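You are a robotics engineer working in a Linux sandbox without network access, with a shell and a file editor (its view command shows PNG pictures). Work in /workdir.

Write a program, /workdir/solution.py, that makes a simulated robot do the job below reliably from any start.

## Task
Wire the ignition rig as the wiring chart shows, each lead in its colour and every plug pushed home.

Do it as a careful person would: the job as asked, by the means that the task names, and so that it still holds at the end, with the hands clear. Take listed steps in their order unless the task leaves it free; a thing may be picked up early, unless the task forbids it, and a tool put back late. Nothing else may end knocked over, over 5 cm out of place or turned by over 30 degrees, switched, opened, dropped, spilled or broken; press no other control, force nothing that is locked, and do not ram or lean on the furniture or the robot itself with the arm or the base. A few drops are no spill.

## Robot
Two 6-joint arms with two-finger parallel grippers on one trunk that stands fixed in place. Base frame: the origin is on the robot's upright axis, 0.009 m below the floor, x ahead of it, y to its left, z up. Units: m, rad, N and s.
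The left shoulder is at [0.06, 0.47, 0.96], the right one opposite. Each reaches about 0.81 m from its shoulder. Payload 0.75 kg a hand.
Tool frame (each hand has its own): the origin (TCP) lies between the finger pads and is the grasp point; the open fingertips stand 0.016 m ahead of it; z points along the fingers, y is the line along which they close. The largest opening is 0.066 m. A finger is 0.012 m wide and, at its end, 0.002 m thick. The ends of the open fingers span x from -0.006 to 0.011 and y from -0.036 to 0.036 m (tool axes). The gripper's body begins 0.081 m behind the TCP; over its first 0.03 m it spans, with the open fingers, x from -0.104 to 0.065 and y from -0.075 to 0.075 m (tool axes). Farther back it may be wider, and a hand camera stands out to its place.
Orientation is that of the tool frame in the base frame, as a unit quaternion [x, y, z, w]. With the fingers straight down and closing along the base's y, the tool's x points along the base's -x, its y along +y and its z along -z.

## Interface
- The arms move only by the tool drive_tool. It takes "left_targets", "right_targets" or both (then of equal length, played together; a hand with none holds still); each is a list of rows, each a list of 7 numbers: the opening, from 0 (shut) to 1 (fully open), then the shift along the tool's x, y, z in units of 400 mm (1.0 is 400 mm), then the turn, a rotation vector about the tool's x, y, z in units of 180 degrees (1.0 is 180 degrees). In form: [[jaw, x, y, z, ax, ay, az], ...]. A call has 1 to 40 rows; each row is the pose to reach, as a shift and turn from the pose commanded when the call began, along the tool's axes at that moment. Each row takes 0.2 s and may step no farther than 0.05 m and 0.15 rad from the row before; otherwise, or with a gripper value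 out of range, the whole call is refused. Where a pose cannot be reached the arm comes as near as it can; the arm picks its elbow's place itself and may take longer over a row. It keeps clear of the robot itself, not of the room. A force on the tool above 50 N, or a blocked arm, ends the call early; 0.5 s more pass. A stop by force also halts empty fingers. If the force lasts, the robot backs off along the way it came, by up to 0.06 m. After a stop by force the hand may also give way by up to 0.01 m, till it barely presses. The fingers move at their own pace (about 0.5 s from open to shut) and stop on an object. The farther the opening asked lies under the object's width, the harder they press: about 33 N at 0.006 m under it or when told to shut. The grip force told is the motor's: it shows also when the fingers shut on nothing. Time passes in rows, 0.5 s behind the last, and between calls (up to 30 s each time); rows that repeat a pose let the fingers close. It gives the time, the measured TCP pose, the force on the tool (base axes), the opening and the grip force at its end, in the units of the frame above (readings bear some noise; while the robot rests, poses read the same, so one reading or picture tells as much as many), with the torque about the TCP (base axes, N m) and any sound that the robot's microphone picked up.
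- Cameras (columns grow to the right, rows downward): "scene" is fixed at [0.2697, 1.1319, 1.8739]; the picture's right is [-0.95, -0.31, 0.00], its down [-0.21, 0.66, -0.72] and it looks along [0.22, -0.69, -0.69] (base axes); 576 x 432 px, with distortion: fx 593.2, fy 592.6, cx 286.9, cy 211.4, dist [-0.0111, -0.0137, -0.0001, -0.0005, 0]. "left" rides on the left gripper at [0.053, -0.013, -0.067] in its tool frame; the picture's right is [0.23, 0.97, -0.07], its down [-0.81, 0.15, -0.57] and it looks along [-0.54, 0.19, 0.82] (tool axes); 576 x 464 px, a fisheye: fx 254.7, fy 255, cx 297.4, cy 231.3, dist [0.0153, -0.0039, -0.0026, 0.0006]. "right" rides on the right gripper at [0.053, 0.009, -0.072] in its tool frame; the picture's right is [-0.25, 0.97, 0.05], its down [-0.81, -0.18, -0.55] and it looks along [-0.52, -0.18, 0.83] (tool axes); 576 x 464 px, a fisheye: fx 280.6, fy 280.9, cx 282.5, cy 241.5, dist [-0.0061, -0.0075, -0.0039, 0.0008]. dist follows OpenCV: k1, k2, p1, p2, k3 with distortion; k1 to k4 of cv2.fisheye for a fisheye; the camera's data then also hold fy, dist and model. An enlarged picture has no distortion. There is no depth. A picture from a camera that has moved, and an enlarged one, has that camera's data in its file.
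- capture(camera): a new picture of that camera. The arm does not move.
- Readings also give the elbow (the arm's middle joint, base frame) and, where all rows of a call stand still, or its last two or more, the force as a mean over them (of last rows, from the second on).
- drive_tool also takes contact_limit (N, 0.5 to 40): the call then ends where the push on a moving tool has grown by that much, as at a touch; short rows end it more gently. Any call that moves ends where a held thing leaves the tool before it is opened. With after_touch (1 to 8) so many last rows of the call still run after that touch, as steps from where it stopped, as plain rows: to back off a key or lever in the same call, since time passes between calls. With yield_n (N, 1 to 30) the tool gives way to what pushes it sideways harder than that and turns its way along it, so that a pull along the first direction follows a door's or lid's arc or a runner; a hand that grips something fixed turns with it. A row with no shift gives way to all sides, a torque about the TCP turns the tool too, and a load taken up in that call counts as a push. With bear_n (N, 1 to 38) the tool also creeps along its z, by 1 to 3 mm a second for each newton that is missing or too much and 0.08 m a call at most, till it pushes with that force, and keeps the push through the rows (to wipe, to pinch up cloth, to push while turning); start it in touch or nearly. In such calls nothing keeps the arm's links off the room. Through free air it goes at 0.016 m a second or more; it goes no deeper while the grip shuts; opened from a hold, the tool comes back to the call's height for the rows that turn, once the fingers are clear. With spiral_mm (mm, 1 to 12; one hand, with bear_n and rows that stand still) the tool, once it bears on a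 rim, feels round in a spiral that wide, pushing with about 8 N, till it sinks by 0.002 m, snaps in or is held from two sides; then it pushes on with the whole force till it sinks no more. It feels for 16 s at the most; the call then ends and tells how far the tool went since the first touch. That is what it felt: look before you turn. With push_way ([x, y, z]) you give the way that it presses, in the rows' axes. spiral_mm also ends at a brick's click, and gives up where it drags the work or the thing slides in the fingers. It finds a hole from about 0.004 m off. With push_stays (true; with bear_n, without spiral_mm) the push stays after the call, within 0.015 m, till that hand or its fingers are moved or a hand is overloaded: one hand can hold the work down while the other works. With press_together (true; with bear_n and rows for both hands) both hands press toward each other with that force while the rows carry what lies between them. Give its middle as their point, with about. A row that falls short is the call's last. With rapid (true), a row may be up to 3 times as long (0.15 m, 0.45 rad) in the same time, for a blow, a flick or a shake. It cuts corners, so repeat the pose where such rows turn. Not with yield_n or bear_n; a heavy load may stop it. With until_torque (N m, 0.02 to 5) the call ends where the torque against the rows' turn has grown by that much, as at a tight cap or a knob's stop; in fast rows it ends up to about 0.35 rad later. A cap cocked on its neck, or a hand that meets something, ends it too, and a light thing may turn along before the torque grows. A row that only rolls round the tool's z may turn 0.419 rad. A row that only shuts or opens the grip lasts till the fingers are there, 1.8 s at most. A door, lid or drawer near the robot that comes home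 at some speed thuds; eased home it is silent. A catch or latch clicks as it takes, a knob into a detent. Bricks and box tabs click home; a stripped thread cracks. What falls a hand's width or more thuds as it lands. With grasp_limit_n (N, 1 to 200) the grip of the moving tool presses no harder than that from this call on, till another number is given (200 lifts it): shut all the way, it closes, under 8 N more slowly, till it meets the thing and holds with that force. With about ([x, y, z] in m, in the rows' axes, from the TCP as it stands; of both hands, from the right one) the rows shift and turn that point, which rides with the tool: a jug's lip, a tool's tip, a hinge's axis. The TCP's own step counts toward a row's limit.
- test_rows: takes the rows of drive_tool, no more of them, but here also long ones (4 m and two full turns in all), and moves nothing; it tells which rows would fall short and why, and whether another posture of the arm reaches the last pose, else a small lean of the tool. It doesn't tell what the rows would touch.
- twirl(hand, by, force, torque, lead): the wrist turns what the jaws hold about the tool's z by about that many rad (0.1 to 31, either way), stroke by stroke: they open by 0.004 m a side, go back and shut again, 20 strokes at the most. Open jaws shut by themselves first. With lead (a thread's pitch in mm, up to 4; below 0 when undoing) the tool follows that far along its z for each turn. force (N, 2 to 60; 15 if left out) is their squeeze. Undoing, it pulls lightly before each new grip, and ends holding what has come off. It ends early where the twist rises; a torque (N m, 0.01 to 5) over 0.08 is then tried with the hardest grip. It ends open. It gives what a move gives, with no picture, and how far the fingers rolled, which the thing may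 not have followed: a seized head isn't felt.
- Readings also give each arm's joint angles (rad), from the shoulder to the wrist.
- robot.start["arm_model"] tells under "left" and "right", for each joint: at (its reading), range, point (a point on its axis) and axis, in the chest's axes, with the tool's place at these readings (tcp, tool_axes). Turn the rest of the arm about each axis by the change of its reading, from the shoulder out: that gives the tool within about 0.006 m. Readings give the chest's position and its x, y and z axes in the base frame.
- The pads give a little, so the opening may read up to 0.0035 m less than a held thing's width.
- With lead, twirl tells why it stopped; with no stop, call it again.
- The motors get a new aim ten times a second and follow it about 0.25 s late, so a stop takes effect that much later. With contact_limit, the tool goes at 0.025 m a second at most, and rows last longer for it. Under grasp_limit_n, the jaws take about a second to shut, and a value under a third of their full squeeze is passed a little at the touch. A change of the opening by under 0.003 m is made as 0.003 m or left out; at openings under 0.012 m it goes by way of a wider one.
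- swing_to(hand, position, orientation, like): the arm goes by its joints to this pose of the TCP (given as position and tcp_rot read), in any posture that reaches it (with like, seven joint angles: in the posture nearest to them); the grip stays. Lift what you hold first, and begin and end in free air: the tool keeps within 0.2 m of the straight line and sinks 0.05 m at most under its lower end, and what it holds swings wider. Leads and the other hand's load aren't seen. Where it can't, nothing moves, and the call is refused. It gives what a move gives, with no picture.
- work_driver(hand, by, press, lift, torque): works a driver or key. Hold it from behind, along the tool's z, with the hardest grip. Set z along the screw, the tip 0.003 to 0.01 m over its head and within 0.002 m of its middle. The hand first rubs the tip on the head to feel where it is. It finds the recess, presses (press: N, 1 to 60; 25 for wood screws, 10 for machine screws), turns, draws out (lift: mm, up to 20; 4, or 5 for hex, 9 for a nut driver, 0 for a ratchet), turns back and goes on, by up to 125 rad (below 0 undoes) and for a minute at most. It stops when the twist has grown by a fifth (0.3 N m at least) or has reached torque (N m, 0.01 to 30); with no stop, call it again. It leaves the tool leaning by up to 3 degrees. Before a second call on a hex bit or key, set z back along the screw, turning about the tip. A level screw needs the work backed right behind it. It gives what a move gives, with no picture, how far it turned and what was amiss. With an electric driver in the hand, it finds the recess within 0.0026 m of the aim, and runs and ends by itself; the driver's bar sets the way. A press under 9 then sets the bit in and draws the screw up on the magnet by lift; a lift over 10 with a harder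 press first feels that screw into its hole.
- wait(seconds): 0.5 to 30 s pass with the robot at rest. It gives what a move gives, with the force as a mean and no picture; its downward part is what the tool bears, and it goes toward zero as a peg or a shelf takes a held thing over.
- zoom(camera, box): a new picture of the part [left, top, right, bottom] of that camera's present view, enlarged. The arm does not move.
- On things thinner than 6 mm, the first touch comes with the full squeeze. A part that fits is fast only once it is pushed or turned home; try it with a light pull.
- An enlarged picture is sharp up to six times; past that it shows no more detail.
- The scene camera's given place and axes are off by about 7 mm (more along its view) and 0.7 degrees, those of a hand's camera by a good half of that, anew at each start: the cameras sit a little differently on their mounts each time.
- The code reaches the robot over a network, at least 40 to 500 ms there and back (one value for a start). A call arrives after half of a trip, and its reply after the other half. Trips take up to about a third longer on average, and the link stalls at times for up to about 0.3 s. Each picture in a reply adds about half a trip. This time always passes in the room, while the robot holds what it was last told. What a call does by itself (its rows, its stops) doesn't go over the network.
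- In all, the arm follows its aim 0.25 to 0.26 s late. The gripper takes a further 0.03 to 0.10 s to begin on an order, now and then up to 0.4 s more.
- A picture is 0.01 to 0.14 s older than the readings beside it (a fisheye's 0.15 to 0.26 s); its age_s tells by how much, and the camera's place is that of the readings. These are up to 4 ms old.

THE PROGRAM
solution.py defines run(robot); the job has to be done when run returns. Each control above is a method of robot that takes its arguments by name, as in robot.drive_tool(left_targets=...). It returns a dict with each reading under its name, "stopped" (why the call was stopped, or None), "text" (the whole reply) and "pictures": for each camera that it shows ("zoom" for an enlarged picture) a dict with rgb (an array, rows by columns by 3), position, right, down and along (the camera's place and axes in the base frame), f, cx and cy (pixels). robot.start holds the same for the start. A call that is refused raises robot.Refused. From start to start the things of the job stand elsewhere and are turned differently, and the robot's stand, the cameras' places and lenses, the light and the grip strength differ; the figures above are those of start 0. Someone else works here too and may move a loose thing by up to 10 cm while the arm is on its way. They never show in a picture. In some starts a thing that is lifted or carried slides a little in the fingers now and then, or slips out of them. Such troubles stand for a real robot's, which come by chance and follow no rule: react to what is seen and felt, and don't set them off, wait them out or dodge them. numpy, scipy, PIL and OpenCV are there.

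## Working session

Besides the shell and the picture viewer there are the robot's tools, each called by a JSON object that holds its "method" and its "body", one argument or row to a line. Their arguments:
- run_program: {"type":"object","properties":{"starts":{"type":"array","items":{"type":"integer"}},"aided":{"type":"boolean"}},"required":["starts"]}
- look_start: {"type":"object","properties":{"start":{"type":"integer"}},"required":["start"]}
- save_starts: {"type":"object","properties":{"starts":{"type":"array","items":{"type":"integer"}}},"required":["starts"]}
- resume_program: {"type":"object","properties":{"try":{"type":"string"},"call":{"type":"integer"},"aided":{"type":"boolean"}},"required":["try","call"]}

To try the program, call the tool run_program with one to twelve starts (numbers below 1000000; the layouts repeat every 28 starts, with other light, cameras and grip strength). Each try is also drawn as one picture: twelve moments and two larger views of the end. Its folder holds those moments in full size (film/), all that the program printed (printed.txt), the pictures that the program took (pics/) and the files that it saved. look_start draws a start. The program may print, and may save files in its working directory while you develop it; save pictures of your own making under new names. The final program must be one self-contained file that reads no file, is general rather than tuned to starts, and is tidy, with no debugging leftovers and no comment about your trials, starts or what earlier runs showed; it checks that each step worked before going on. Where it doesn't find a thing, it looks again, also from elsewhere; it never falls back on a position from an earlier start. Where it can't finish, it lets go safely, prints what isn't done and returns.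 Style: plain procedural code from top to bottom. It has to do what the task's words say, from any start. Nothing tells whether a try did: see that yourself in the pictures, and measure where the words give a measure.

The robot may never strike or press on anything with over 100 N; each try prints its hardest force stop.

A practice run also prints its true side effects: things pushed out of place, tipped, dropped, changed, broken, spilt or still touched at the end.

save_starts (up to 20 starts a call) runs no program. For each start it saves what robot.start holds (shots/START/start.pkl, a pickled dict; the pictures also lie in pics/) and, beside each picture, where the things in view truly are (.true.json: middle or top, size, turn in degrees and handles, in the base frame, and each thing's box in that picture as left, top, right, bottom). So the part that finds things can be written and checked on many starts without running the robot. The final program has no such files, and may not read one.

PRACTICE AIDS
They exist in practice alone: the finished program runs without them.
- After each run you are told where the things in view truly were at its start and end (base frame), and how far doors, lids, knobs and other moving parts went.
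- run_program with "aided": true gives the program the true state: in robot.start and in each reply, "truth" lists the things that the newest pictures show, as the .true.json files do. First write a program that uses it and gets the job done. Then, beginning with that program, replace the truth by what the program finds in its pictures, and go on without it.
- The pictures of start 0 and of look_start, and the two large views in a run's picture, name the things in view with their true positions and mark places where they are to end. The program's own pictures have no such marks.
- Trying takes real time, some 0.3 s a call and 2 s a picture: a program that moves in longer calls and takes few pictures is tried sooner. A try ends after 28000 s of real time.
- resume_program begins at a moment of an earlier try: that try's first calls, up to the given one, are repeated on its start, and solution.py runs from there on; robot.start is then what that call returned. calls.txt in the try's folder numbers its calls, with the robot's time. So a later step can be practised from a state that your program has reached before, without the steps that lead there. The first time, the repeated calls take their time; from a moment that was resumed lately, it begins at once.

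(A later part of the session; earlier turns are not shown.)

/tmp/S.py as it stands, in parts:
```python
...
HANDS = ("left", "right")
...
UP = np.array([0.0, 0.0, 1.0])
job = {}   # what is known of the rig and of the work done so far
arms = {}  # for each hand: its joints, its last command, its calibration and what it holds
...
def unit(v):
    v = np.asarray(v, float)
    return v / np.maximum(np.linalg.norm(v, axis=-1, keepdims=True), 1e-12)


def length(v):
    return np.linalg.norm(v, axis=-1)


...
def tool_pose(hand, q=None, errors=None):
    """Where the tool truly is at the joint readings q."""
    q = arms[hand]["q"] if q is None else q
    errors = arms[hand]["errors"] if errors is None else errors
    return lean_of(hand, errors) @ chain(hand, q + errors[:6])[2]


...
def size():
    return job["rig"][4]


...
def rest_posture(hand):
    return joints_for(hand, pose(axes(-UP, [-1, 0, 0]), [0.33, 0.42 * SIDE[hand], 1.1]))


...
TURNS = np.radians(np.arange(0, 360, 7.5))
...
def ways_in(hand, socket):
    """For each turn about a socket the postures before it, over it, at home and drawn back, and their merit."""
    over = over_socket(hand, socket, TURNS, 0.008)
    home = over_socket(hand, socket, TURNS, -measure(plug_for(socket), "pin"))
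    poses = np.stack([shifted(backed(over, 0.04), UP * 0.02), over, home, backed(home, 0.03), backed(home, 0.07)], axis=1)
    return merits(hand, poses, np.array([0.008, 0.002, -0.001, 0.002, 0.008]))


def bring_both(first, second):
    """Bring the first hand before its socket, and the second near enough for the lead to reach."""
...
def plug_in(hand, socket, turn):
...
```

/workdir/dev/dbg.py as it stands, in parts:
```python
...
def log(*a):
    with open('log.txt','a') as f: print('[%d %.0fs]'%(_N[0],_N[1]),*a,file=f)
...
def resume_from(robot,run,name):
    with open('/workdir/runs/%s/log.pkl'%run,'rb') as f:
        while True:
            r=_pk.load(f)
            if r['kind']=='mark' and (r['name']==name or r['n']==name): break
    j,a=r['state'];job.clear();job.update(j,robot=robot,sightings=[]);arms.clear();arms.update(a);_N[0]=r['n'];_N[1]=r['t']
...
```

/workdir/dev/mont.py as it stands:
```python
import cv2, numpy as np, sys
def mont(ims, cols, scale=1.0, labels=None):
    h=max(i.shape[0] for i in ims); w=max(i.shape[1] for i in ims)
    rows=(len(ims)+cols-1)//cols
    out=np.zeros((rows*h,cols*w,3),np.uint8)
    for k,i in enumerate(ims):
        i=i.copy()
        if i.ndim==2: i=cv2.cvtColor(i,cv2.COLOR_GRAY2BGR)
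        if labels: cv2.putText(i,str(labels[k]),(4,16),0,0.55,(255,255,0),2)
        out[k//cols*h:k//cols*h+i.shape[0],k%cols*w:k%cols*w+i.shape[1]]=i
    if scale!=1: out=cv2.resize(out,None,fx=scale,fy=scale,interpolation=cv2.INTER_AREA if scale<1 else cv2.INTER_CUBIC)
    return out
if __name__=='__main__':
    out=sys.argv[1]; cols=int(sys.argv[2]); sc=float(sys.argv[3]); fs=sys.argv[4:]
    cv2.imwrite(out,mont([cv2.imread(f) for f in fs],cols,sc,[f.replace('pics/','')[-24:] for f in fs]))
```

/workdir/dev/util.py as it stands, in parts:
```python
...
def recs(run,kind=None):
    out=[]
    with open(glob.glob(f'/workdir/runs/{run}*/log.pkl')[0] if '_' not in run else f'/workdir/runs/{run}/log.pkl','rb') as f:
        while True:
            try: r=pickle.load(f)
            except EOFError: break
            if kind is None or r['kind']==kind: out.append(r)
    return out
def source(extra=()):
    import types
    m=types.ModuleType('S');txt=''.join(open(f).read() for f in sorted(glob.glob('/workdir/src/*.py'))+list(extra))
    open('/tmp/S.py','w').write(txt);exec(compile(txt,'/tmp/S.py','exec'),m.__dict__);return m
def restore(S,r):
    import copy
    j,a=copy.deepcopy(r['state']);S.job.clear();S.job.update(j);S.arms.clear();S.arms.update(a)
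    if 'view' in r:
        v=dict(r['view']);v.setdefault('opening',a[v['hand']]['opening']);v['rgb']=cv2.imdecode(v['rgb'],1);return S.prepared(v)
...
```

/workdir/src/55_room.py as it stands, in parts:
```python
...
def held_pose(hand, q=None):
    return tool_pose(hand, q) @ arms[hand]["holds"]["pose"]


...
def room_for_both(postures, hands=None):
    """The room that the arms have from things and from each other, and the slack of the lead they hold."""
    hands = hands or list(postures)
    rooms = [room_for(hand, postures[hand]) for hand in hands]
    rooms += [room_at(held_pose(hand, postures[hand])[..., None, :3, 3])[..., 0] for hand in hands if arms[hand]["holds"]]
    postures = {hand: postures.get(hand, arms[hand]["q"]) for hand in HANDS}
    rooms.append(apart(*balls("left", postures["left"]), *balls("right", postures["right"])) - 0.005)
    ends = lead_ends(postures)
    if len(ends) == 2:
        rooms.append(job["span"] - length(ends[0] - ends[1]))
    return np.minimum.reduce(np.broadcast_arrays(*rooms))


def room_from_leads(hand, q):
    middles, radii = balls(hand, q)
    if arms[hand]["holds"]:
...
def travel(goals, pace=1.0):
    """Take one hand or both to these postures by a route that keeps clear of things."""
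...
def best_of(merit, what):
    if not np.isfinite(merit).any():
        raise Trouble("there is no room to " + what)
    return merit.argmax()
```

```bash
cd /workdir && cat src/70_* src/80_* src/90_* dev/dbg.py dev/e8.py dev/util.py dev/build.sh
```

```text
# ---------------------------------------------------------------- taking up a lead

GRIP_ANGLE = np.radians(47)  # between the fingers and the pin of a plug that is held for plugging in
TURNS = np.radians(np.arange(0, 360, 7.5))
SPANS = {"red": 0.25, "blue": 0.2, "yellow": 0.21, "green": 0.21}  # about how far a lead reaches from plug to plug


def plug_in_hand(kind, angle, ahead=0.004, proud=0.0176):
    """The pose in the tool frame of a plug between the pads, at an angle to the fingers."""
    way = about(1, angle)[..., 2]
    return pose(axes(way, [0, 1, 0]), [0.0025, 0, ahead] + way * (measure(kind, "pin") + proud))


def tool_round(T, held, turn):
    """The tool pose that brings a held plug to the pose T, turned about the plug's axis."""
    return T @ pose(about(2, turn), np.zeros(3)) @ np.linalg.inv(held)


def backed(T, by):
    return shifted(T, -T[..., :3, 2] * by)


def watch(hand, target, away, above, bearing=None):
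    """Take a hand's camera to a free place at some distance from a target."""
    options = [(eye, back) for turn in TURNS[::2] for scale in (1, 0.8)
               for eye in [target + (UP * above - heading(turn) * away) * scale]
               for back in (-heading(turn + twist) for twist in (0, -0.6, 0.6))]
    eyes, backs = map(np.array, zip(*options))
    q, merit = merits(hand, gaze(hand, eyes, target, backs)[:, None], 0.025)
    merit += 10 * length(eyes - target) + from_other_arm(hand, q)
    if bearing is not None:
        merit += 3 * unit((target - eyes) * [1, 1, 0]) @ bearing
    travel({hand: q[best_of(merit, "look"), 0]})


def close_on(hand, kind, T):
    """Shut the hand on the plug at T and make sure by sight that it holds it."""
    held = np.linalg.inv(tool_pose(hand)) @ T
    set_jaw(hand, 0.0)
    arms[hand]["holds"] = dict(kind=kind, pose=held)
    check_hold(hand)


def check_hold(hand):
    """See how the plug sits in the hand now."""
    holds = arms[hand]["holds"]
    if arms[hand]["opening"] < 1.2 * measure(holds["kind"], "radius"):
        arms[hand]["holds"] = None
        raise Trouble("the %s hand does not hold its plug" % hand)
    tool = tool_pose(hand)
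    level = pose(axes(holds["pose"][:3, 2] * [1, 0, 1], [0, 1, 0]), holds["pose"][:3, 3] * [1, 0, 1])
    view = look(hand, placed(tool @ level, -UP * 0.02), 0.5)
    spread = spread_of(level, (0.005, 0.001, 0.005), (0.03, 0.2, 0.03))
    T, fit = fit_thoroughly(view, holds["kind"], tool @ level, spread, 0.003)
    if fit < 0.6:
        T, fit = fit_thoroughly(view, holds["kind"], tool @ level, spread * 4, 0.009, np.arange(-4, 5) * 0.12)
    if fit < 0.35:
        raise Trouble("the plug in the %s hand is not seen" % hand)
    held = np.linalg.inv(tool) @ T
    holds["pose"] = pose(axes(held[:3, 2], [0, 1, 0]), held[:3, 3])
    return fit


def grasps_on_bench(plug):
    """Tool poses that take a lying plug, with the fingertips just off the bench."""
    way = plug["pose"][:3, 2]
    T = pose(axes(way, np.cross(way, UP)), plug["pose"][:3, 3])
    poses = np.array([tool_round(T, plug_in_hand(plug["kind"], sign * angle, 0.008, 0.012), roll + (sign < 0) * np.pi)
                      for sign in (1, -1) for angle in np.radians(np.arange(54, 127, 9)) for roll in (0, -0.2, 0.2)])
    half = measure(plug["kind"], "radius") + 0.007
    tips = placed(poses, [(x, y, 0.016) for x in (-0.006, 0.011) for y in (-half, half)])
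    return backed(poses, np.maximum(bench() + 0.0012 - tips[..., 2].min(axis=1), 0)[:, None] / -poses[:, 2:3, 2])


def grasp_merits(hand, plug, others):
    """Postures above and at each grasp of a lying plug, and how good each grasp is."""
    grasps = grasps_on_bench(plug)
    q, merit = merits(hand, np.stack([shifted(grasps, UP * 0.05), shifted(grasps, UP * 0.012), grasps], axis=1),
                      np.array([0.008, 0.003, -0.006]))
    near = [placed(other["pose"], -UP * back) for other in others if other is not plug for back in (0.01, 0.025, 0.04)]
    crowding = apart(*balls(hand, q[:, 2]), np.reshape(near, (-1, 3)), 0.01)
    depth = 0.016 - placed(np.linalg.inv(grasps), grip_point(plug))[:, 2]
    return q, merit + 150 * np.minimum(crowding, 0.004) + 300 * depth - 3 * np.abs(grasps[:, 2, 1])


def pick_up(hand, plug, others):
    """Take a plug from the bench."""
    kind = plug["kind"]
    set_jaw(hand, 2 * measure(kind, "radius") + 0.014)
    q, merit = grasp_merits(hand, plug, others)
    choice = best_of(merit, "take a plug from the bench")
    travel({hand: q[choice, 0]})
    for height, reach in ((0.018, 0.008), (0, 0.003)):
        view = look(hand, grip_point(plug), 0.45)
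        T, fit = fit_plug([view], kind, plug["pose"], spread_of(plug["pose"], (0.01, 0.01, 0.002), 0.1), reach)
        if fit < 0.5 or colour_of(view, kind, T) != plug["colour"]:
            raise Trouble("a plug is no longer where it was seen")
        plug = dict(plug, pose=T)
        move_to(hand, shifted(grasps_on_bench(plug)[choice], UP * height), within=0.002, pace=0.4)
    close_on(hand, kind, plug["pose"])
    move_to(hand, shifted(tool_pose(hand), UP * 0.05), pace=0.5)


def hang_postures(hand):
    """Postures that let the held lead hang before the rig, and how good each is."""
    spot = on_rig([-0.27, 0, 0]) + UP * 0.2
    spot -= heading(job["rig"][3] + np.pi / 2) * spot[1]
    out = np.arctan2(*(spot - arms[hand]["shoulder"])[1::-1])
    R = np.array([about(2, out + yaw) @ about(1, np.pi / 2 + pitch) @ about(2, roll) for yaw in (-0.6, -0.3, 0, 0.3, 0.6)
                  for pitch in (0.1, 0.35, 0.6, 0.85) for roll in TURNS[::3]])
    T = pose(R, spot + UP * 0.25)
    for _ in range(2):
        T = shifted(T, spot - hanging_place(hand, joints_for(hand, T)))
    q, merit = merits(hand, T[:, None], 0.03)
    return q[:, 0], merit + 3 * held_pose(hand, q[:, 0])[:, 2, 2]


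def hold_up(hand):
    q, merit = hang_postures(hand)
    travel({hand: q[best_of(merit, "hold a lead up")]}, 0.7)


def at_rest(hand, plug, reach):
    """Watch a hanging plug until it is still; gives it as it then hangs."""
    moves = []
    for _ in range(14):
        far = length(grip_point(plug) - (tool_pose(hand) @ mount_of(hand))[:3, 3])
        view = look(hand, grip_point(plug), (0.035 + reach) / far)
        T, fit = fit_thoroughly(view, plug["kind"], plug["pose"], spread_of(plug["pose"], reach, 0.2), reach)
        found = dict(plug, pose=T) if fit > 0.55 else plug_in_air(view, plug["kind"], plug["colour"], grip_point(plug))
        moves.append(length(grip_point(found) - grip_point(plug)) if found else 1.0)
        plug = found or plug
        if len(moves) > 1 and moves[-1] < 0.012 * far:
            return plug
        if moves[-4:] == [1.0] * 4:
            break
        wait(0.5 if len(moves) % 2 else 1.5)
    raise Trouble("the hanging plug is not seen at rest")


def take_hanging(hand, kind, colour):
    """Take the plug that hangs from the other hand, with the grip that suits plugging in."""
    holder = OTHER[hand]
    set_jaw(hand, JAW_SPAN)
    near = hanging_place(holder)
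    out = np.arctan2(*(near - arms[hand]["shoulder"])[1::-1])
    for turn, above in ((0.3, 0.1), (0.7, 0.14), (-0.3, 0.06)):
        watch(hand, near, 0.28, above, heading(out + turn * SIDE[hand]))
        wait(2)
        check_hold(holder)
        plug = plug_in_air(look(hand, near, 0.6), kind, colour, near)
        if plug:
            break
    else:
        raise Trouble("the hanging plug is not seen")
    plug = at_rest(hand, plug, 0.015)
    job["span"] = length(placed(plug["pose"], -UP * measure(kind, "length")) - lead_ends(dict.fromkeys(HANDS))[0])
    held = plug_in_hand(kind, GRIP_ANGLE)
    grasps = tool_round(plug["pose"], held, TURNS)
    q, merit = merits(hand, np.stack([backed(grasps, 0.07), grasps], axis=1), 0.012)
    toward = unit(held_pose(holder)[:3, 3] - plug["pose"][:3, 3]) + plug["pose"][:3, 2]
    choice = best_of(merit + from_other_arm(hand, q) + 3 * grasps[:, :3, 2] @ toward
                     + 3 * grasps[:, :3, 2] @ tool_pose(hand)[:3, 2], "take the hanging plug")
    travel({hand: q[choice, 0]}, 0.7)
    set_jaw(hand, 2 * measure(kind, "radius") + 0.024)
    for reach in (0.012, 0.004, 0.004, 0.004):
        plug = at_rest(hand, plug, reach)
        grasp = pose(axes(plug["pose"][:3, 2], grasps[choice, :3, 1]), plug["pose"][:3, 3]) @ np.linalg.inv(held)
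        miss = gap(tool_pose(hand), grasp)
        if length(miss[:3]) < 0.0025 and length(miss[3:]) < 0.07:
            break
        move_to(hand, grasp, within=0.0015, pace=0.4)
    set_jaw(hand, 2 * measure(kind, "radius") + 0.005)
    close_on(hand, kind, plug["pose"])


def let_hang(hand):
    """Raise the other hand's plug and lower this hand's, then let it hang."""
    holder = OTHER[hand]
    q, merit = hang_postures(holder)
    high = q[best_of(merit, "hold a lead up")]
    place = hanging_place(holder, high)
    out = np.arctan2(*(place - arms[hand]["shoulder"])[1::-1])
    poses = np.array([pose(about(2, out + yaw) @ about(1, np.pi / 2 + pitch) @ about(2, roll),
                           place + UP * rise - heading(out) * 0.04) for yaw in (-0.7, -0.35, 0, 0.35, 0.7)
                      for pitch in (0.1, 0.4, 0.7, 1.0) for roll in TURNS[::6] for rise in (0.04, 0.08)])
    q, merit = merits(hand, np.stack([poses, backed(poses, 0.08)], axis=1), 0.02)
    room = room_for_both({hand: q[:, 0], holder: high})
    merit += np.where(room > 0.012, 60 * np.minimum(room, 0.03), -np.inf) - 5 * held_pose(hand, q[:, 0])[:, 2, 2]
    low, clear = q[best_of(merit, "turn a lead over")]
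    travel({hand: low, holder: high}, 0.7)
    check_hold(holder)
    arms[hand]["holds"] = None
    set_jaw(hand, JAW_SPAN)
    move({hand: clear}, 0.5)


# ---------------------------------------------------------------- plugging in

STIFFNESS = np.array([43, 265, 227, 10, 37, 10])  # of the joints, N m / rad


def over_socket(hand, socket, turn, height):
    """The tool pose that has the held plug's tip upright at a height over a socket's mouth."""
    mouth = pose(seat_of(socket)[:3, :3], on_rig(SOCKETS[socket]) + UP * height)
    return tool_round(mouth, arms[hand]["holds"]["pose"], turn)


def ways_in(hand, socket):
    """For each turn about a socket the postures before it, over it, at home and drawn back, and their merit."""
    over = over_socket(hand, socket, TURNS, 0.008)
    home = over_socket(hand, socket, TURNS, -measure(plug_for(socket), "pin"))
    poses = np.stack([shifted(backed(over, 0.04), UP * 0.02), over, home, backed(home, 0.03), backed(home, 0.07)], axis=1)
    return merits(hand, poses, np.array([0.008, 0.002, -0.001, 0.002, 0.008]))


def bring_both(first, second):
    """Bring the first hand before its socket, and the second near enough for the lead to reach."""
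    (hand, socket), (other, other_socket) = first, second
    q, merit = ways_in(hand, socket)
    turns = TURNS[np.argsort(-ways_in(other, other_socket)[1])[:12:3]]
    over = over_socket(other, other_socket, turns, 0.05)
    waiting = np.concatenate([shifted(over, [x, y, z]) for x in (-0.09, -0.04, 0, 0.04) for y in (-0.06, 0, 0.06)
                              for z in (0, 0.05, 0.1)])
    other_q, other_merit = merits(other, waiting[:, None], 0.015)
    other_q, other_merit = other_q[np.isfinite(other_merit)], other_merit[np.isfinite(other_merit)]
    choices = np.argsort(-merit)[:8]
    rooms = np.array([np.minimum(room_for_both({hand: q[k, [0, 2, 4]], other: other_q}, [other]).min(axis=1), 0.035)
                      for k in choices])
    total = np.where(rooms > 0.008, merit[choices, None] + 0.5 * other_merit + 100 * rooms, -np.inf)
    k, j = np.unravel_index(best_of(total, "bring a lead to the rig"), total.shape)
    travel({hand: q[choices[k], 0], other: other_q[j, 0]}, 0.7)
    return TURNS[choices[k]]


def mouth_by_sight(hand, socket):
    """Where a socket's mouth is by the hand's own readings, as its camera sees the rig now."""
    mouth = on_rig(SOCKETS[socket])
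    view = look(hand, mouth, 0.7)
    assumed = view["pose"]
    marks = locate(view)
    return placed(assumed @ np.linalg.inv(view["pose"]), mouth), marks


def steer(hand, socket, turn, mouth, height, pace=0.3):
    move_to(hand, shifted(over_socket(hand, socket, turn, height), mouth - on_rig(SOCKETS[socket])), pace=pace)
    return held_pose(hand)[:3, 3] - mouth


def bear(hand, socket, turn, mouth, force):
    """Press the held plug straight down with about this force; gives where its tip then is from the mouth."""
    arm = arms[hand]
    tip = held_pose(hand)[:3, 3]
    T = shifted(over_socket(hand, socket, turn, tip[2] - mouth[2]), mouth - on_rig(SOCKETS[socket]))
    q, deeper = joints_for(hand, shifted(T, -UP * [[0], [0.002]]))
    load = np.concatenate([-UP, np.cross(tip - tool_pose(hand)[:3, 3], -UP)]) * force
    arm["going"] = np.clip((deeper - q) / 0.0008, -1, 1)
    sag, friction = sag_and_friction(hand, q)
    goal = deeper + sag + arm["trim"][0] + friction * arm["going"] + joint_effects(hand, q).T @ load / STIFFNESS
    send({hand: [arm["command"] + (goal - arm["command"]) * share for share in (0.35, 0.7, 1, 1)]})
    return held_pose(hand)[:3, 3] - mouth


def find_hole(hand, socket, turn):
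    """Set the pin's tip into the socket's mouth; gives where the mouth is by the hand's readings."""
    mouth = on_rig(SOCKETS[socket])
    for attempt in range(8):
        steer(hand, socket, turn, mouth, 0.008)
        check_hold(hand)
        mouth, _ = mouth_by_sight(hand, socket)
        mouth = mouth + heading(attempt * 2.4) * 0.0015 * (attempt > 1)
        for height in (0.005, 0.0035, 0.0025, 0.002, 0.0015, 0.0012, 0.001):
            if length(steer(hand, socket, turn, mouth, height)[:2]) < 0.0007 and height < 0.004:
                break
        tip = steer(hand, socket, turn, mouth, -0.003)
        if tip[2] > -0.0018:
            tip = bear(hand, socket, turn, mouth, 1.5)
        if tip[2] < -0.0018 and length(tip[:2]) < 0.003:
            return mouth + tip * [1, 1, 0]
    raise Trouble("the hole of the %s was not found" % socket)


def push_home(hand, socket, turn, mouth):
    pin = measure(plug_for(socket), "pin")
    force, height = 3, 0
    for _ in range(25):
        before, height = height, bear(hand, socket, turn, mouth, force)[2]
        if before - height < 0.001:
            if force > 25:
                break
            force += 3
    check_hold(hand)
    bear(hand, socket, turn, mouth, 0)


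def plug_in(hand, socket, turn):
    mouth = find_hole(hand, socket, turn)
    push_home(hand, socket, turn, mouth)
    set_jaw(hand, arms[hand]["opening"] + 0.009)
    arms[hand]["holds"] = None
    job["plugged"][socket] = True
    move_to(hand, backed(tool_pose(hand), 0.03), pace=0.3)
    look(hand, on_rig(SOCKETS[socket]), 0.5)
    move_to(hand, backed(tool_pose(hand), 0.04), pace=0.5)


# ---------------------------------------------------------------- the job

WIRING = [("red", "cylinder 1", "far left tower"), ("red", "cylinder 3", "far right tower"),
          ("blue", "centre tower", "coil tower"), ("red", "cylinder 2", "near left tower"),
          ("red", "cylinder 4", "near right tower"), ("green", "coil minus", "points"), ("yellow", "coil plus", "feed")]
BESIDE_RIG = [(-0.08, 0.33), (-0.24, 0.33), (-0.29, 0.06), (0.03, 0.33), (-0.14, 0.48), (-0.29, -0.1), (-0.3, 0.45)]


def find_lead(colour, wanted):
    """Look round the rig for a plug of a lead that one of the hands can take: gives hand, plug and plugs near it."""
    first = {"red": 0, "blue": 2}.get(colour, 1)
    places = [(n != first, n, hand != job["sides"][colour], hand) for n in range(len(BESIDE_RIG)) for hand in HANDS]
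    for _, n, _, hand in sorted(places, key=lambda place: place[0] * (place[1] + 1) + 4 * place[2]):
        target = on_rig([BESIDE_RIG[n][0], BESIDE_RIG[n][1] * SIDE[hand], 0])
        set_jaw(hand, JAW_SPAN)
        watch(hand, target, 0.05, 0.33)
        plugs = plugs_on_bench(look(hand, target, 0.7), PLUGS)
        set_jaw(hand, 2 * measure(wanted[hand], "radius") + 0.014)
        rated = [(grasp_merits(hand, plug, plugs)[1].max(), plug) for plug in plugs
                 if plug["colour"] == colour and plug["kind"] == wanted[hand]]
        merit, plug = max(rated, key=lambda item: item[0], default=(-np.inf, None))
        if np.isfinite(merit):
            return hand, plug, plugs
    raise Trouble("no %s lead was found" % colour)


def wire(colour, ends):
    wanted = {hand: plug_for(socket) for hand, socket in ends}
    job.update(span=SPANS[colour] * size(), sockets=[socket for _, socket in ends])
    hand, plug, others = find_lead(colour, wanted)
    pick_up(hand, plug, others)
    hold_up(hand)
    take_hanging(OTHER[hand], wanted[OTHER[hand]], colour)
    let_hang(hand)
    take_hanging(hand, wanted[hand], colour)
    plug_in(*ends[0], bring_both(*ends))
    travel({ends[0][0]: rest_posture(ends[0][0])})
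    hand, socket = ends[1]
    q, merit = ways_in(hand, socket)
    choice = best_of(merit, "reach the " + socket)
    travel({hand: q[choice, 0]}, 0.6)
    plug_in(hand, socket, TURNS[choice])
    travel({hand: rest_posture(hand)})



# ---- practice-only logging
import pickle as _pk, time as _tm, traceback as _tb
np.set_printoptions(precision=4,suppress=True,linewidth=200)
_T0=_tm.time();_N=[0,0.0,None]
def log(*a):
    with open('log.txt','a') as f: print('[%d %.0fs]'%(_N[0],_N[1]),*a,file=f)
def _rec(kind,**k):
    with open('log.pkl','ab') as f: _pk.dump(dict(kind=kind,n=_N[0],t=_N[1],**k),f)
class _Proxy:
    def __init__(s,r): s._r=r;s.start=r.start;s.Refused=r.Refused
    def __getattr__(s,name):
        def f(**k):
            r=getattr(s._r,name)(**k);_N[0]+=1;_N[1]=r.get('time_s',_N[1]);_N[2]=r.get('truth',_N[2])
            if 'time_s' in r:
                _rec('call',name=name,reply={a:b for a,b in r.items() if a not in('pictures','text')})
                extra=[l for l in r['text'].split('\n') if not l.startswith(('time_s','left_','right_','chest','left j','right j'))]
                if extra: log('TEXT',extra)
            return r
        return f
def _state():
    import copy
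    return copy.deepcopy(({k:v for k,v in job.items() if k not in('robot','sightings')},{h:{k:(v if k!='lens' else {a:(b if a!='rgb' else np.zeros(b.shape[:2]+(0,))) for a,b in v.items()}) for k,v in arms[h].items()} for h in arms}))
_look=look
def look(hand,target,spread):
    import sys
    v=_look(hand,target,spread);fr=sys._getframe(1);who=[]
    while fr and fr.f_code.co_name!='run':
        if not fr.f_code.co_name.startswith('_'): who.append(fr.f_code.co_name)
        fr=fr.f_back
    v['n']=_N[0]
    _rec('view',who=who,target=target,spread=spread,state=_state(),truth=_N[2],view={k:(x if k!='rgb' else cv2.imencode('.png',x)[1]) for k,x in v.items() if k in('rgb','f','centre','pose','hand','q','n','opening')})
    return v
_send=send
def send(commands,**o):
    r=_send(commands,**o);_rec('send',arms={h:{k:np.copy(arms[h][k]) for k in('q','command','going','trim','force','opening')} for h in commands});return r
_run=run
def run(robot):
    try: _run(_Proxy(robot))
    except Exception: log("\n".join(l for l in _tb.format_exc().split("\n") if not l.startswith("    ") and ", in _w" not in l))
    finally: log('END real %.0f cpu %.0f'%(_tm.time()-_T0,_tm.process_time()));_rec('end',state=_state(),truth=_N[2])
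def mark(name): _rec('mark',name=name,state=_state(),truth=_N[2]);log('MARK',name)
def resume_from(robot,run,name):
    with open('/workdir/runs/%s/log.pkl'%run,'rb') as f:
        while True:
            r=_pk.load(f)
            if r['kind']=='mark' and (r['name']==name or r['n']==name): break
    j,a=r['state'];job.clear();job.update(j,robot=robot,sightings=[]);arms.clear();arms.update(a);_N[0]=r['n'];_N[1]=r['t']
def _trace(name,after=None,before=None):
    f=globals().get(name)
    if f is None: return
    def _w(*a,**k):
        if before: before(*a,**k)
        r=f(*a,**k)
        if after: after(r,*a,**k)
        return r
    globals()[name]=_w
def _mm(v): return ' '.join('%.1f'%x for x in np.ravel(v)*1000)
def _f(v): return ' '.join('%.1f'%x for x in np.ravel(v))
for _n in('find_lead','pick_up','hold_up','take_hanging','let_hang','bring_both','plug_in','push_home','hand_over','wire','lay_down','pull_out','check_all'):
    _trace(_n,before=lambda *a,_n=_n,**k:mark(_n+' '+' '.join(x for x in a if isinstance(x,str))))
def _held(r,h):
    H=arms[h]['holds']['pose'];log(' hold',h,'fit %.2f'%r,_mm(H[:3,3]),'phi %.1f'%np.degrees(np.arctan2(H[0,2],H[2,2])),'open',_mm(arms[h]['opening']))
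_trace('check_hold',_held)
_trace('steer',lambda r,h,s,t,m,z,*a,**k:log('  steer',_mm(z),'->',_mm(r),'F',_f(arms[h]['force'])))
_trace('bear',lambda r,h,s,t,m,z,*a,**k:log('  bear',z,'->',_mm(r),'F',_f(arms[h]['force']),'tilt',_f(np.degrees(held_pose(h)[:2,2]))))
_trace('mouth_by_sight',lambda r,h,s:log('  mouth',_mm(r[0]-on_rig(SOCKETS[s])),len(r[1]),s in r[1]))
_trace('at_rest',lambda r,*a:log('  rest',r['pose'][:3,3],r['pose'][:3,2].round(2)))
_trace('plugs_on_bench',lambda r,*a:log('  seen',[(p['colour'],p['kind'],round(float(p['fit']),2)) for p in r]))
def run(robot):
    resume_from(robot,'010_start18','cal');job.update(sockets=[],leads=np.zeros((0,3)),sides=dict(red='left'))
    for h in HANDS: arms[h]['trim']=np.zeros((2,6))
    wire('red',(('left','cylinder 1'),('right','far left tower')))
import sys,pickle,cv2,numpy as np,glob
sys.path.insert(0,'/workdir/dev')
from mont import mont
def load(run):
    st,L=pickle.load(open(f'/workdir/runs/{run}/log.pkl','rb'))
    for r in L:
        for p in r['pictures'].values(): p['rgb']=cv2.imdecode(p['rgb'],1)
    return st,L
def save(name,im): cv2.imwrite(f'/workdir/v/{name}.png',im[...,::-1] if im.ndim==3 else im)
def recs(run,kind=None):
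    out=[]
    with open(glob.glob(f'/workdir/runs/{run}*/log.pkl')[0] if '_' not in run else f'/workdir/runs/{run}/log.pkl','rb') as f:
        while True:
            try: r=pickle.load(f)
            except EOFError: break
            if kind is None or r['kind']==kind: out.append(r)
    return out
def source(extra=()):
    import types
    m=types.ModuleType('S');txt=''.join(open(f).read() for f in sorted(glob.glob('/workdir/src/*.py'))+list(extra))
    open('/tmp/S.py','w').write(txt);exec(compile(txt,'/tmp/S.py','exec'),m.__dict__);return m
def restore(S,r):
    import copy
    j,a=copy.deepcopy(r['state']);S.job.clear();S.job.update(j);S.arms.clear();S.arms.update(a)
    if 'view' in r:
        v=dict(r['view']);v.setdefault('opening',a[v['hand']]['opening']);v['rgb']=cv2.imdecode(v['rgb'],1);return S.prepared(v)
np.set_printoptions(precision=4,suppress=True,linewidth=200)
def draw(S,v,plugs,gain=1.2):
    im=np.clip(v['rgb']*gain,0,255).astype(np.uint8)
    for p in plugs:
        _,uv,_=S.plug_outline(v,p['kind'],p['pose'],.0012)
        for u in uv: cv2.circle(im,tuple(np.rint(u*8).astype(int)),6,(0,255,255),-1,cv2.LINE_AA,3)
        if len(uv): cv2.putText(im,'%s %s %.2f'%(p.get('colour',''),p['kind'][0],p['fit']),tuple((uv.mean(0)+[10,-10]).astype(int)),0,.5,(255,255,255),1,cv2.LINE_AA)
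    return im
#!/bin/bash
cd /workdir
if [ -z "$1" ]; then cat src/*.py > solution.py; else cat src/*.py "$@" > solution.py; fi
python3 -m py_compile solution.py
```

```bash
cd /workdir && ls runs runs/013_start18 runs/013_start18/film && cat runs/013_start18/log.txt | cut -c1-200 && cat runs/013_start18/calls.txt | tail -45 | cut -c1-100
```

```text
runs:
003_start7
004_start23
005_start18
005_start4
005_start7
006_start23
007_start23
007_start4
008_start7
009_start18
009_start7
010_start18
011_start18
012_start18
013_start18

runs/013_start18:
calls.txt
film
film.png
log.pkl
log.txt
pics
printed.txt
solution.py

runs/013_start18/film:
00_102s.png
01_109s.png
02_115s.png
03_127s.png
04_134s.png
05_142s.png
06_142s.png
07_150s.png
08_159s.png
09_168s.png
10_180s.png
11_189s.png
[40 102s] MARK wire red
[40 102s] MARK find_lead red
[43 106s]   seen [('red', 'short', 1.0), ('red', 'long', 0.98), ('red', 'long', 0.93), ('red', 'short', 0.89)]
[44 109s] MARK pick_up left
[53 119s]  hold left fit 0.72 37.1 0.4 30.2 phi 60.6 open 20.8
[54 121s] MARK hold_up left
[57 134s] MARK take_hanging right short red
[61 145s]  hold left fit 0.64 37.1 0.4 30.3 phi 60.4 open 20.8
[65 150s]   rest [ 0.2117 -0.0091  0.9184] [-0.49 -0.14 -0.86]
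[70 160s]   rest [ 0.2116 -0.0102  0.9162] [-0.49 -0.15 -0.86]
[75 166s]   rest [ 0.2114 -0.0097  0.9161] [-0.49 -0.15 -0.86]
[78 169s]  hold right fit 0.57 26.9 -0.2 26.8 phi 46.6 open 16.5
[78 169s] MARK let_hang left
[81 187s] TEXT ['stops so far: 1, the hardest at 50 N', 'stopped in row 34 (right hand): the force on the tool passed its limit at 50 N (the readings are from after the stop); the commanded pose is no
[82 188s] TEXT ['stops so far: 1, the hardest at 50 N']
[83 189s] TEXT ['stops so far: 1, the hardest at 50 N']
[83 189s] Traceback (most recent call last):
  File "solution.py", line 1445, in run
    try: _run(_Proxy(robot))
         ~~~~^^^^^^^^^^^^^^^
  File "solution.py", line 1406, in run
    wire('red',(('left','cylinder 1'),('right','far left tower')))
    ~~~~^^^^^^^^^^^^^^^^^^^^^^^^^^^^^^^^^^^^^^^^^^^^^^^^^^^^^^^^^^
  File "solution.py", line 1460, in _w
    r=f(*a,**k)
  File "solution.py", line 1391, in wire
    let_hang(hand)
    ~~~~~~~~^^^^^^
  File "solution.py", line 1460, in _w
    r=f(*a,**k)
  File "solution.py", line 1242, in let_hang
    travel({hand: low, holder: high}, 0.7)
    ~~~~~~^^^^^^^^^^^^^^^^^^^^^^^^^^^^^^^^
  File "solution.py", line 960, in travel
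    move(stop, pace)
    ~~~~^^^^^^^^^^^^
  File "solution.py", line 290, in move
    send({hand: led(hand, way_between(hand, starts[hand], goal, share)) for hand, goal in goals.items()})
    ~~~~^^^^^^^^^^^^^^^^^^^^^^^^^^^^^^^^^^^^^^^^^^^^^^^^^^^^^^^^^^^^^^^^^^^^^^^^^^^^^^^^^^^^^^^^^^^^^^^^^
  File "solution.py", line 1442, in send
    r=_send(commands,**o);_rec('send',arms={h:{k:np.copy(arms[h][k]) for k in('q','command','going','trim','force','opening')} for h in commands});return r
  File "solution.py", line 262, in send
    raise Trouble("the arm was stopped: %s" % reply["stopped"])
<run_path>.Trouble: the arm was stopped: stopped in row 34 (right hand): the force on the tool passed its limit at 50 N (the readings are from after the stop); the commanded pose is now the measured o

[83 189s] END real 148 cpu 8
39 101.7 s drive_tool
40 101.8 s zoom
41 102.9 s drive_tool
42 106.2 s drive_tool
43 106.4 s zoom
44 109.3 s drive_tool
45 110.3 s drive_tool
46 113.4 s drive_tool
47 113.6 s zoom
48 115.2 s drive_tool
49 116.0 s drive_tool
50 116.2 s zoom
51 117.6 s drive_tool
52 118.8 s drive_tool
53 119.0 s zoom
54 120.9 s drive_tool
55 126.6 s drive_tool
56 131.1 s drive_tool
57 134.1 s drive_tool
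58 135.2 s drive_tool
59 142.4 s drive_tool
60 145.1 s wait
61 145.2 s zoom
62 145.7 s zoom
63 148.3 s zoom
64 149.8 s wait
65 150.0 s zoom
66 157.4 s drive_tool
67 158.7 s drive_tool
68 158.8 s zoom
69 160.3 s wait
70 160.5 s zoom
71 163.3 s drive_tool
72 164.3 s drive_tool
73 164.5 s zoom
74 166.0 s wait
75 166.1 s zoom
76 167.7 s drive_tool
77 169.0 s drive_tool
78 169.1 s zoom
79 174.9 s drive_tool
80 179.8 s drive_tool
81 187.0 s drive_tool
82 187.9 s swing_to
83 188.8 s swing_to
```

View /workdir/start0/pics/000_scene.png

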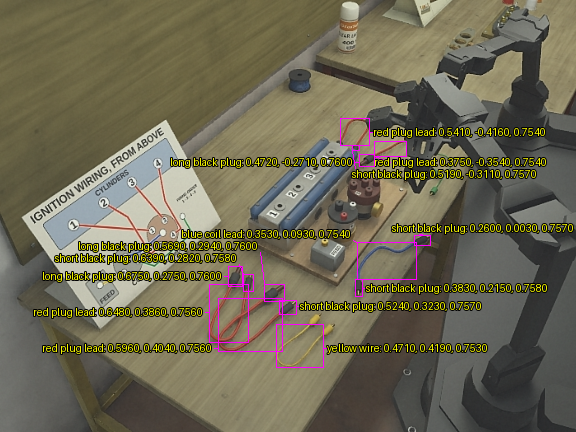

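View /workdir/runs/013_start18/film.png

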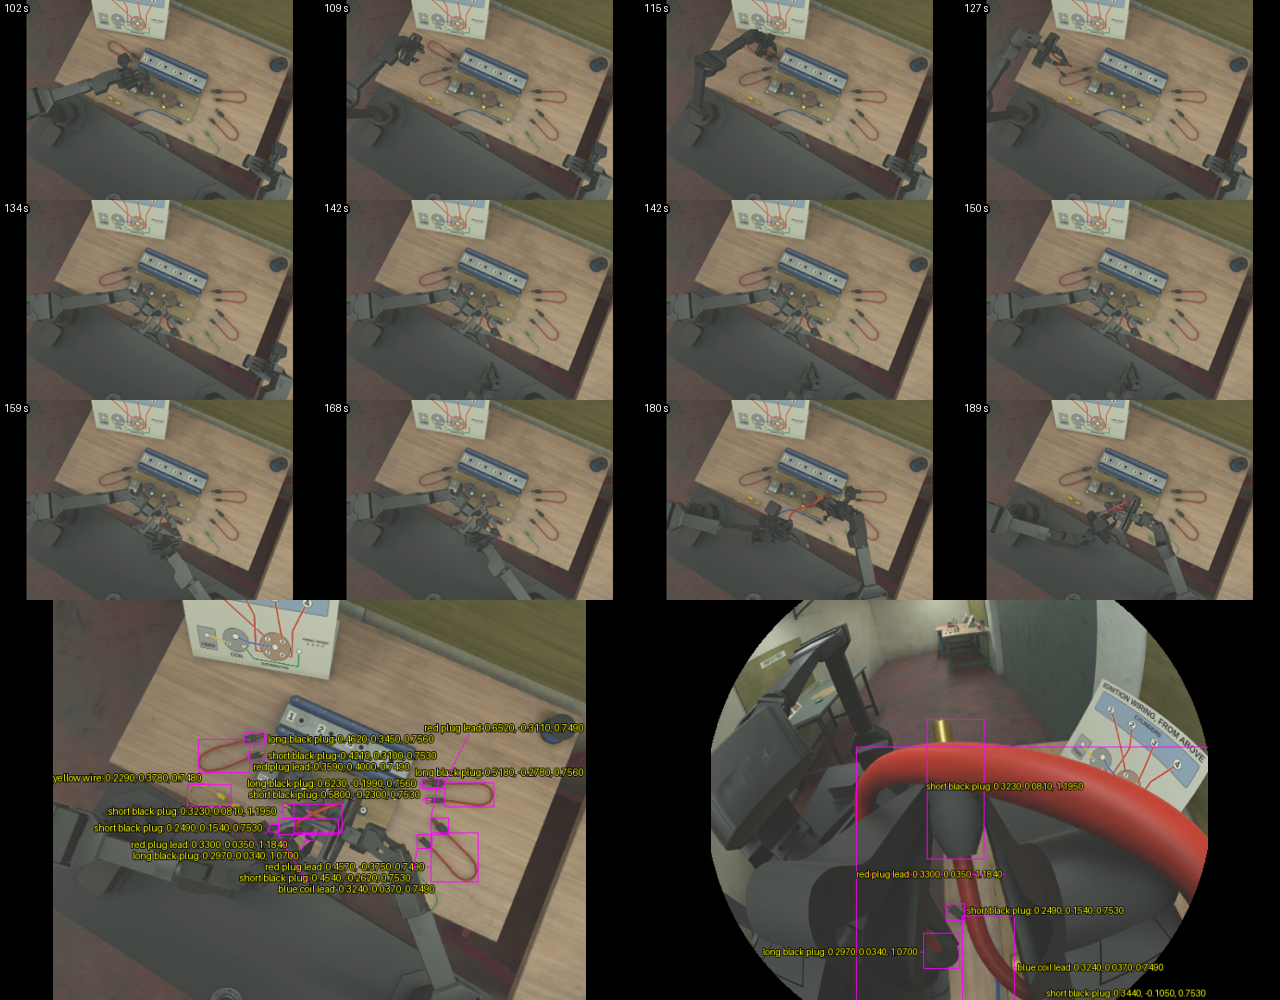

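```bash
cd /workdir
python3 - <<'E'
import re
p='/workdir/src/55_room.py';s=open(p).read()
s=s.replace('''    if len(ends) == 2:
        rooms.append(job["span"] - length(ends[0] - ends[1]))
    return''','''    if len(ends) == 2:
        rooms.append(job["span"] - length(ends[0] - ends[1]))
    for k, hand in enumerate(hand for hand in HANDS if arms[hand]["holds"]):
        onward = unit(ends[1 - k] - ends[k]) if len(ends) == 2 else -UP
        pin_side = tool_pose(hand, postures[hand])[..., :3, 0] * np.sign(arms[hand]["holds"]["pose"][0, 2])
        rooms.append(0.1 * (0.6 - np.sum(onward * pin_side, axis=-1)))  # on that side it would wind round the fingers
    return''')
open(p,'w').write(s)
E
cat > dev/e9.py <<'E'
def run(robot):
    resume_from(robot,'013_start18',78);log(job['span']);job['span']=.27*size()
    ends=(('left','cylinder 1'),('right','far left tower'))
    plug_in(*ends[0], bring_both(*ends))
    travel({ends[0][0]: rest_posture(ends[0][0])})
    hand, socket = ends[1]
    q, merit = ways_in(hand, socket)
    choice = best_of(merit+np.where(room_for_both({hand:q[:,1]})>0.002,0,-np.inf), "reach the " + socket)
    travel({hand: q[choice, 0]}, 0.6)
    plug_in(hand, socket, TURNS[choice])
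    travel({hand: rest_posture(hand)})
E
cat > dev/t1.py <<'E'
from util import *
import time
S=source()
r=[r for r in recs('013_start18','mark') if r['n']==78][0];restore(S,r)
print(S.job['span'],S.job['rig']);S.job['span']=.27*S.size()
for h in S.HANDS: print(h,S.held_pose(h)[:3,2:].T,S.tool_pose(h)[:3,2:].T)
def move(goals,pace=1):
    for h,q in goals.items(): S.arms[h]['q']=q;print(' move',h,q,S.tool_pose(h)[:3,3])
S.move=move
for h,s in (('left','cylinder 1'),('right','far left tower')): print(S.ways_in(h,s)[1].round(1))
t=time.time();print(S.bring_both(('left','cylinder 1'),('right','far left tower')),time.time()-t)
E
cd dev && python3 t1.py; cat feas.py
```

```text
0.28120437536516857 [0.5695 0.0893 0.7469 0.1056 1.0529]
left [[-0.0901 -0.5752  0.8131]
 [ 0.2803 -0.0802  1.2884]] [[-0.1391 -0.9848 -0.1042]
 [ 0.2855 -0.0465  1.2547]]
right [[-0.4963 -0.1353 -0.8576]
 [ 0.2114 -0.0097  0.916 ]] [[ 0.1042  0.3747 -0.9213]
 [ 0.2293 -0.0047  0.9491]]
[ 3.4  3.2  2.9  2.2 -inf -inf -inf -inf -inf -inf -inf -inf -inf -inf -inf -inf -inf -inf -inf -inf -inf -inf -inf -inf -inf -inf -inf -inf -inf -inf -inf -inf -inf -inf -inf -inf  3.1  2.6  2.
 -inf -inf  2.   2.6  3.2  3.4  3.4  3.4  3.4]
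[-inf -inf -inf -inf -inf -inf -inf -inf -inf -inf -inf -inf -inf -inf -inf -inf -inf -inf -inf -inf -inf  3.   3.6  3.9  4.   4.   3.6  3.2  2.9  2.9  3.1  3.4  3.9  4.1  4.   3.8  3.5 -inf -inf
 -inf -inf -inf -inf -inf -inf -inf -inf -inf]
 move left [ 0.6547  0.0716  2.0658  1.6897  0.773  -0.1671] [0.3417 0.0801 1.034 ]
 move right [ 1.1052  0.1045  1.8444 -0.202   0.6981  0.6314] [ 0.2914 -0.0749  0.9655]
 move left [ 0.1061  0.3798  1.77    1.3158  0.9012 -1.9257] [0.5385 0.2671 0.9556]
 move right [ 1.049   0.7489  0.9255 -0.6762  0.8239  0.9379] [0.4788 0.0502 0.9738]
5.8904862254808625 0.31457972526550293
import sys,time;sys.path.insert(0,'dev')
from util import *
S=source()
r=[r for r in recs('010','mark')][0];restore(S,r);S.job.update(sockets=[],leads=np.zeros((0,3)),span=.25)
L={'1':(('left','cylinder 1'),('right','far left tower')),'2':(('left','cylinder 2'),('right','near left tower')),'3':(('right','cylinder 3'),('left','far right tower')),'4':(('right','cylinder 4'),('left','near right tower')),'b':(('right','centre tower'),('left','coil tower')),'g':(('left','coil minus'),('right','points')),'y':(('right','coil plus'),('left','feed'))}
rng=np.random.default_rng(0)
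for order in sys.argv[1:]:
    out={}
    for k in range(40):
        S.job['rig']=np.array([rng.choice([.57,.62]),rng.choice([-.12,0,.12]),.74,rng.choice([-.26,0,.26]),rng.choice([.92,1.06])]);S.job['plugged']={}
        for c in order:
            for h,s in L[c]:
                kind=S.plug_for(s);S.arms[h].update(jaw=0,opening=2*S.measure(kind,'radius')+.004,holds=dict(kind=kind,pose=S.plug_in_hand(kind,S.GRIP_ANGLE)))
                q,m=S.ways_in(h,s);n=np.isfinite(m).sum();z=S.tool_pose(h,q[m.argmax(),2])[:3,2]
                out.setdefault(s,[]).append((n,S.room_for(h,q[m.argmax()]).min()*1000,np.degrees(np.arctan2(z[1],z[0])-S.job['rig'][3])));S.job['plugged'][s]=1
    print(order)
    for s,o in out.items(): o=np.array(o);print('  %-17s'%s,'n min/med',o[:,0].min(),np.median(o[:,0]),'zero',(o[:,0]==0).sum(),'room',o[o[:,0]>0,1].min().round(1),np.median(o[:,1]).round(1),'az',np.percentile(o[:,2],[5,25,50,75,95]).round())
```

```bash
cd /workdir && dev/build.sh dev/e9.py dev/dbg.py
```

```text
(no output)
```

{"method": "resume_program", "body": {
  "try": "013_start18",
  "call": 78
}}

```text
start 18: the program ran to its end; ended at 210 s after 21 calls; force stops 0; side effects: ig lead1 a is still touched; ig lead1 b is still touched; picture: runs/014_start18/film.png
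truly, at the start (base frame, m): red plug lead middle [0.541, 0.46, 0.749]; short black plug middle [0.516, 0.36, 0.753], turned 158.0 degrees; long black plug middle [0.555, 0.342, 0.756], turned 50.0 degrees; red plug lead middle [0.36, 0.4, 0.749]; short black plug middle [0.421, 0.31, 0.753], turned 80.0 degrees; long black plug middle [0.462, 0.345, 0.756], turned 171.0 degrees; red plug lead middle [0.457, -0.375, 0.749]; short black plug middle [0.454, -0.262, 0.753], turned 107.0 degrees; long black plug middle [0.518, -0.278, 0.756], turned 146.0 degrees; red plug lead middle [0.652, -0.311, 0.749]; short black plug middle [0.58, -0.23, 0.753], turned 90.0 degrees; long black plug middle [0.623, -0.199, 0.756], turned 168.0 degrees; blue coil lead middle [0.324, 0.037, 0.749]; short black plug middle [0.249, 0.154, 0.753], turned 50.0 degrees; short black plug middle [0.344, -0.105, 0.753], turned 169.0 degrees; yellow wire middle [0.229, 0.378, 0.748]
truly, at the end (base frame, m): red plug lead middle [0.524, 0.147, 1.008]; short black plug middle [0.48, 0.047, 0.956], turned 94.0 degrees; long black plug middle [0.559, 0.228, 0.88], turned 106.0 degrees; red plug lead middle [0.359, 0.4, 0.749]; short black plug middle [0.421, 0.31, 0.753], turned 69.0 degrees; long black plug middle [0.462, 0.345, 0.756], turned 121.0 degrees; red plug lead middle [0.457, -0.375, 0.749]; short black plug middle [0.454, -0.262, 0.753], turned 107.0 degrees; long black plug middle [0.518, -0.278, 0.756], turned 146.0 degrees; red plug lead middle [0.652, -0.311, 0.749]; short black plug middle [0.58, -0.23, 0.753], turned 90.0 degrees; long black plug middle [0.623, -0.199, 0.756], turned 168.0 degrees; blue coil lead middle [0.324, 0.037, 0.749]; short black plug middle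 [0.249, 0.154, 0.753], turned 50.0 degrees; short black plug middle [0.344, -0.105, 0.753], turned 169.0 degrees; yellow wire middle [0.229, 0.378, 0.748]
```

```bash
cd /workdir; cut -c1-260 runs/014_start18/log.txt; ls runs/014_start18/pics | head -30
```

```text
[78 169s] 0.28120437536516857
[78 169s] MARK bring_both 
[80 183s] MARK plug_in left cylinder 1
[81 185s]   steer 8.0 -> -0.7 -0.5 8.2 F -7.0 2.2 2.6
[82 185s]  hold left fit 0.83 42.0 -0.5 18.9 phi 75.6 open 21.7
[83 185s]   mouth -0.0 -0.4 -0.4 8 True
[84 190s]   steer 5.0 -> 0.3 -0.3 4.0 F 1.7 -0.9 2.1
[85 190s]   steer 3.5 -> -0.1 -0.2 3.4 F -0.6 -0.6 3.1
[86 191s]   steer -3.0 -> -0.3 -0.2 -2.9 F -7.4 0.2 3.5
[86 191s] MARK push_home left cylinder 1
[87 193s]   bear 3 -> 0.5 -0.3 -3.7 F -2.0 -1.2 6.7 tilt 0.7 0.5
[88 194s]   bear 3 -> 0.6 -0.4 -4.0 F 1.0 -1.5 5.4 tilt 0.8 0.6
[89 196s]   bear 6 -> 0.8 0.0 -4.4 F 5.5 -2.3 9.3 tilt 1.3 1.5
[90 197s]   bear 9 -> 0.7 -0.1 -4.7 F 6.5 -5.1 14.0 tilt 2.1 2.6
[91 199s]   bear 12 -> 0.4 0.7 -5.1 F 6.2 -4.5 17.3 tilt 2.6 3.6
[92 200s]   bear 15 -> 0.3 1.1 -5.7 F 6.9 -5.2 23.6 tilt 3.0 4.2
[93 202s]   bear 18 -> -0.0 2.3 -6.7 F 7.0 -5.8 27.1 tilt 3.5 5.3
[94 203s]   bear 18 -> -0.0 2.6 -7.1 F 7.2 -5.9 27.5 tilt 3.5 5.4
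[95 205s]   bear 21 -> 0.7 4.2 -7.9 F 9.3 -6.6 31.2 tilt 3.6 6.1
[96 206s]   bear 24 -> 1.5 5.7 -9.1 F 13.6 -9.0 34.7 tilt 3.8 6.8
[97 207s]   bear 24 -> 1.5 6.2 -9.9 F 13.7 -9.2 33.8 tilt 3.8 7.1
[98 209s] TEXT ['stops so far: 1', 'stopped in row 4 (left hand): the arm was blocked; the commanded pose is now the measured one']
[99 210s] TEXT ['stops so far: 1']
[99 210s] Traceback (most recent call last):
  File "solution.py", line 1456, in run
  File "solution.py", line 1410, in run
  File "solution.py", line 1353, in plug_in
  File "solution.py", line 1342, in push_home
  File "solution.py", line 1315, in bear
  File "solution.py", line 1453, in send
  File "solution.py", line 262, in send
<run_path>.Trouble: the arm was stopped: stopped in row 4 (left hand): the arm was blocked; the commanded pose is now the measured one

[99 210s] END real 165 cpu 1
104_zoom.json
104_zoom.png
109_zoom.json
109_zoom.png
110_zoom.json
110_zoom.png
```

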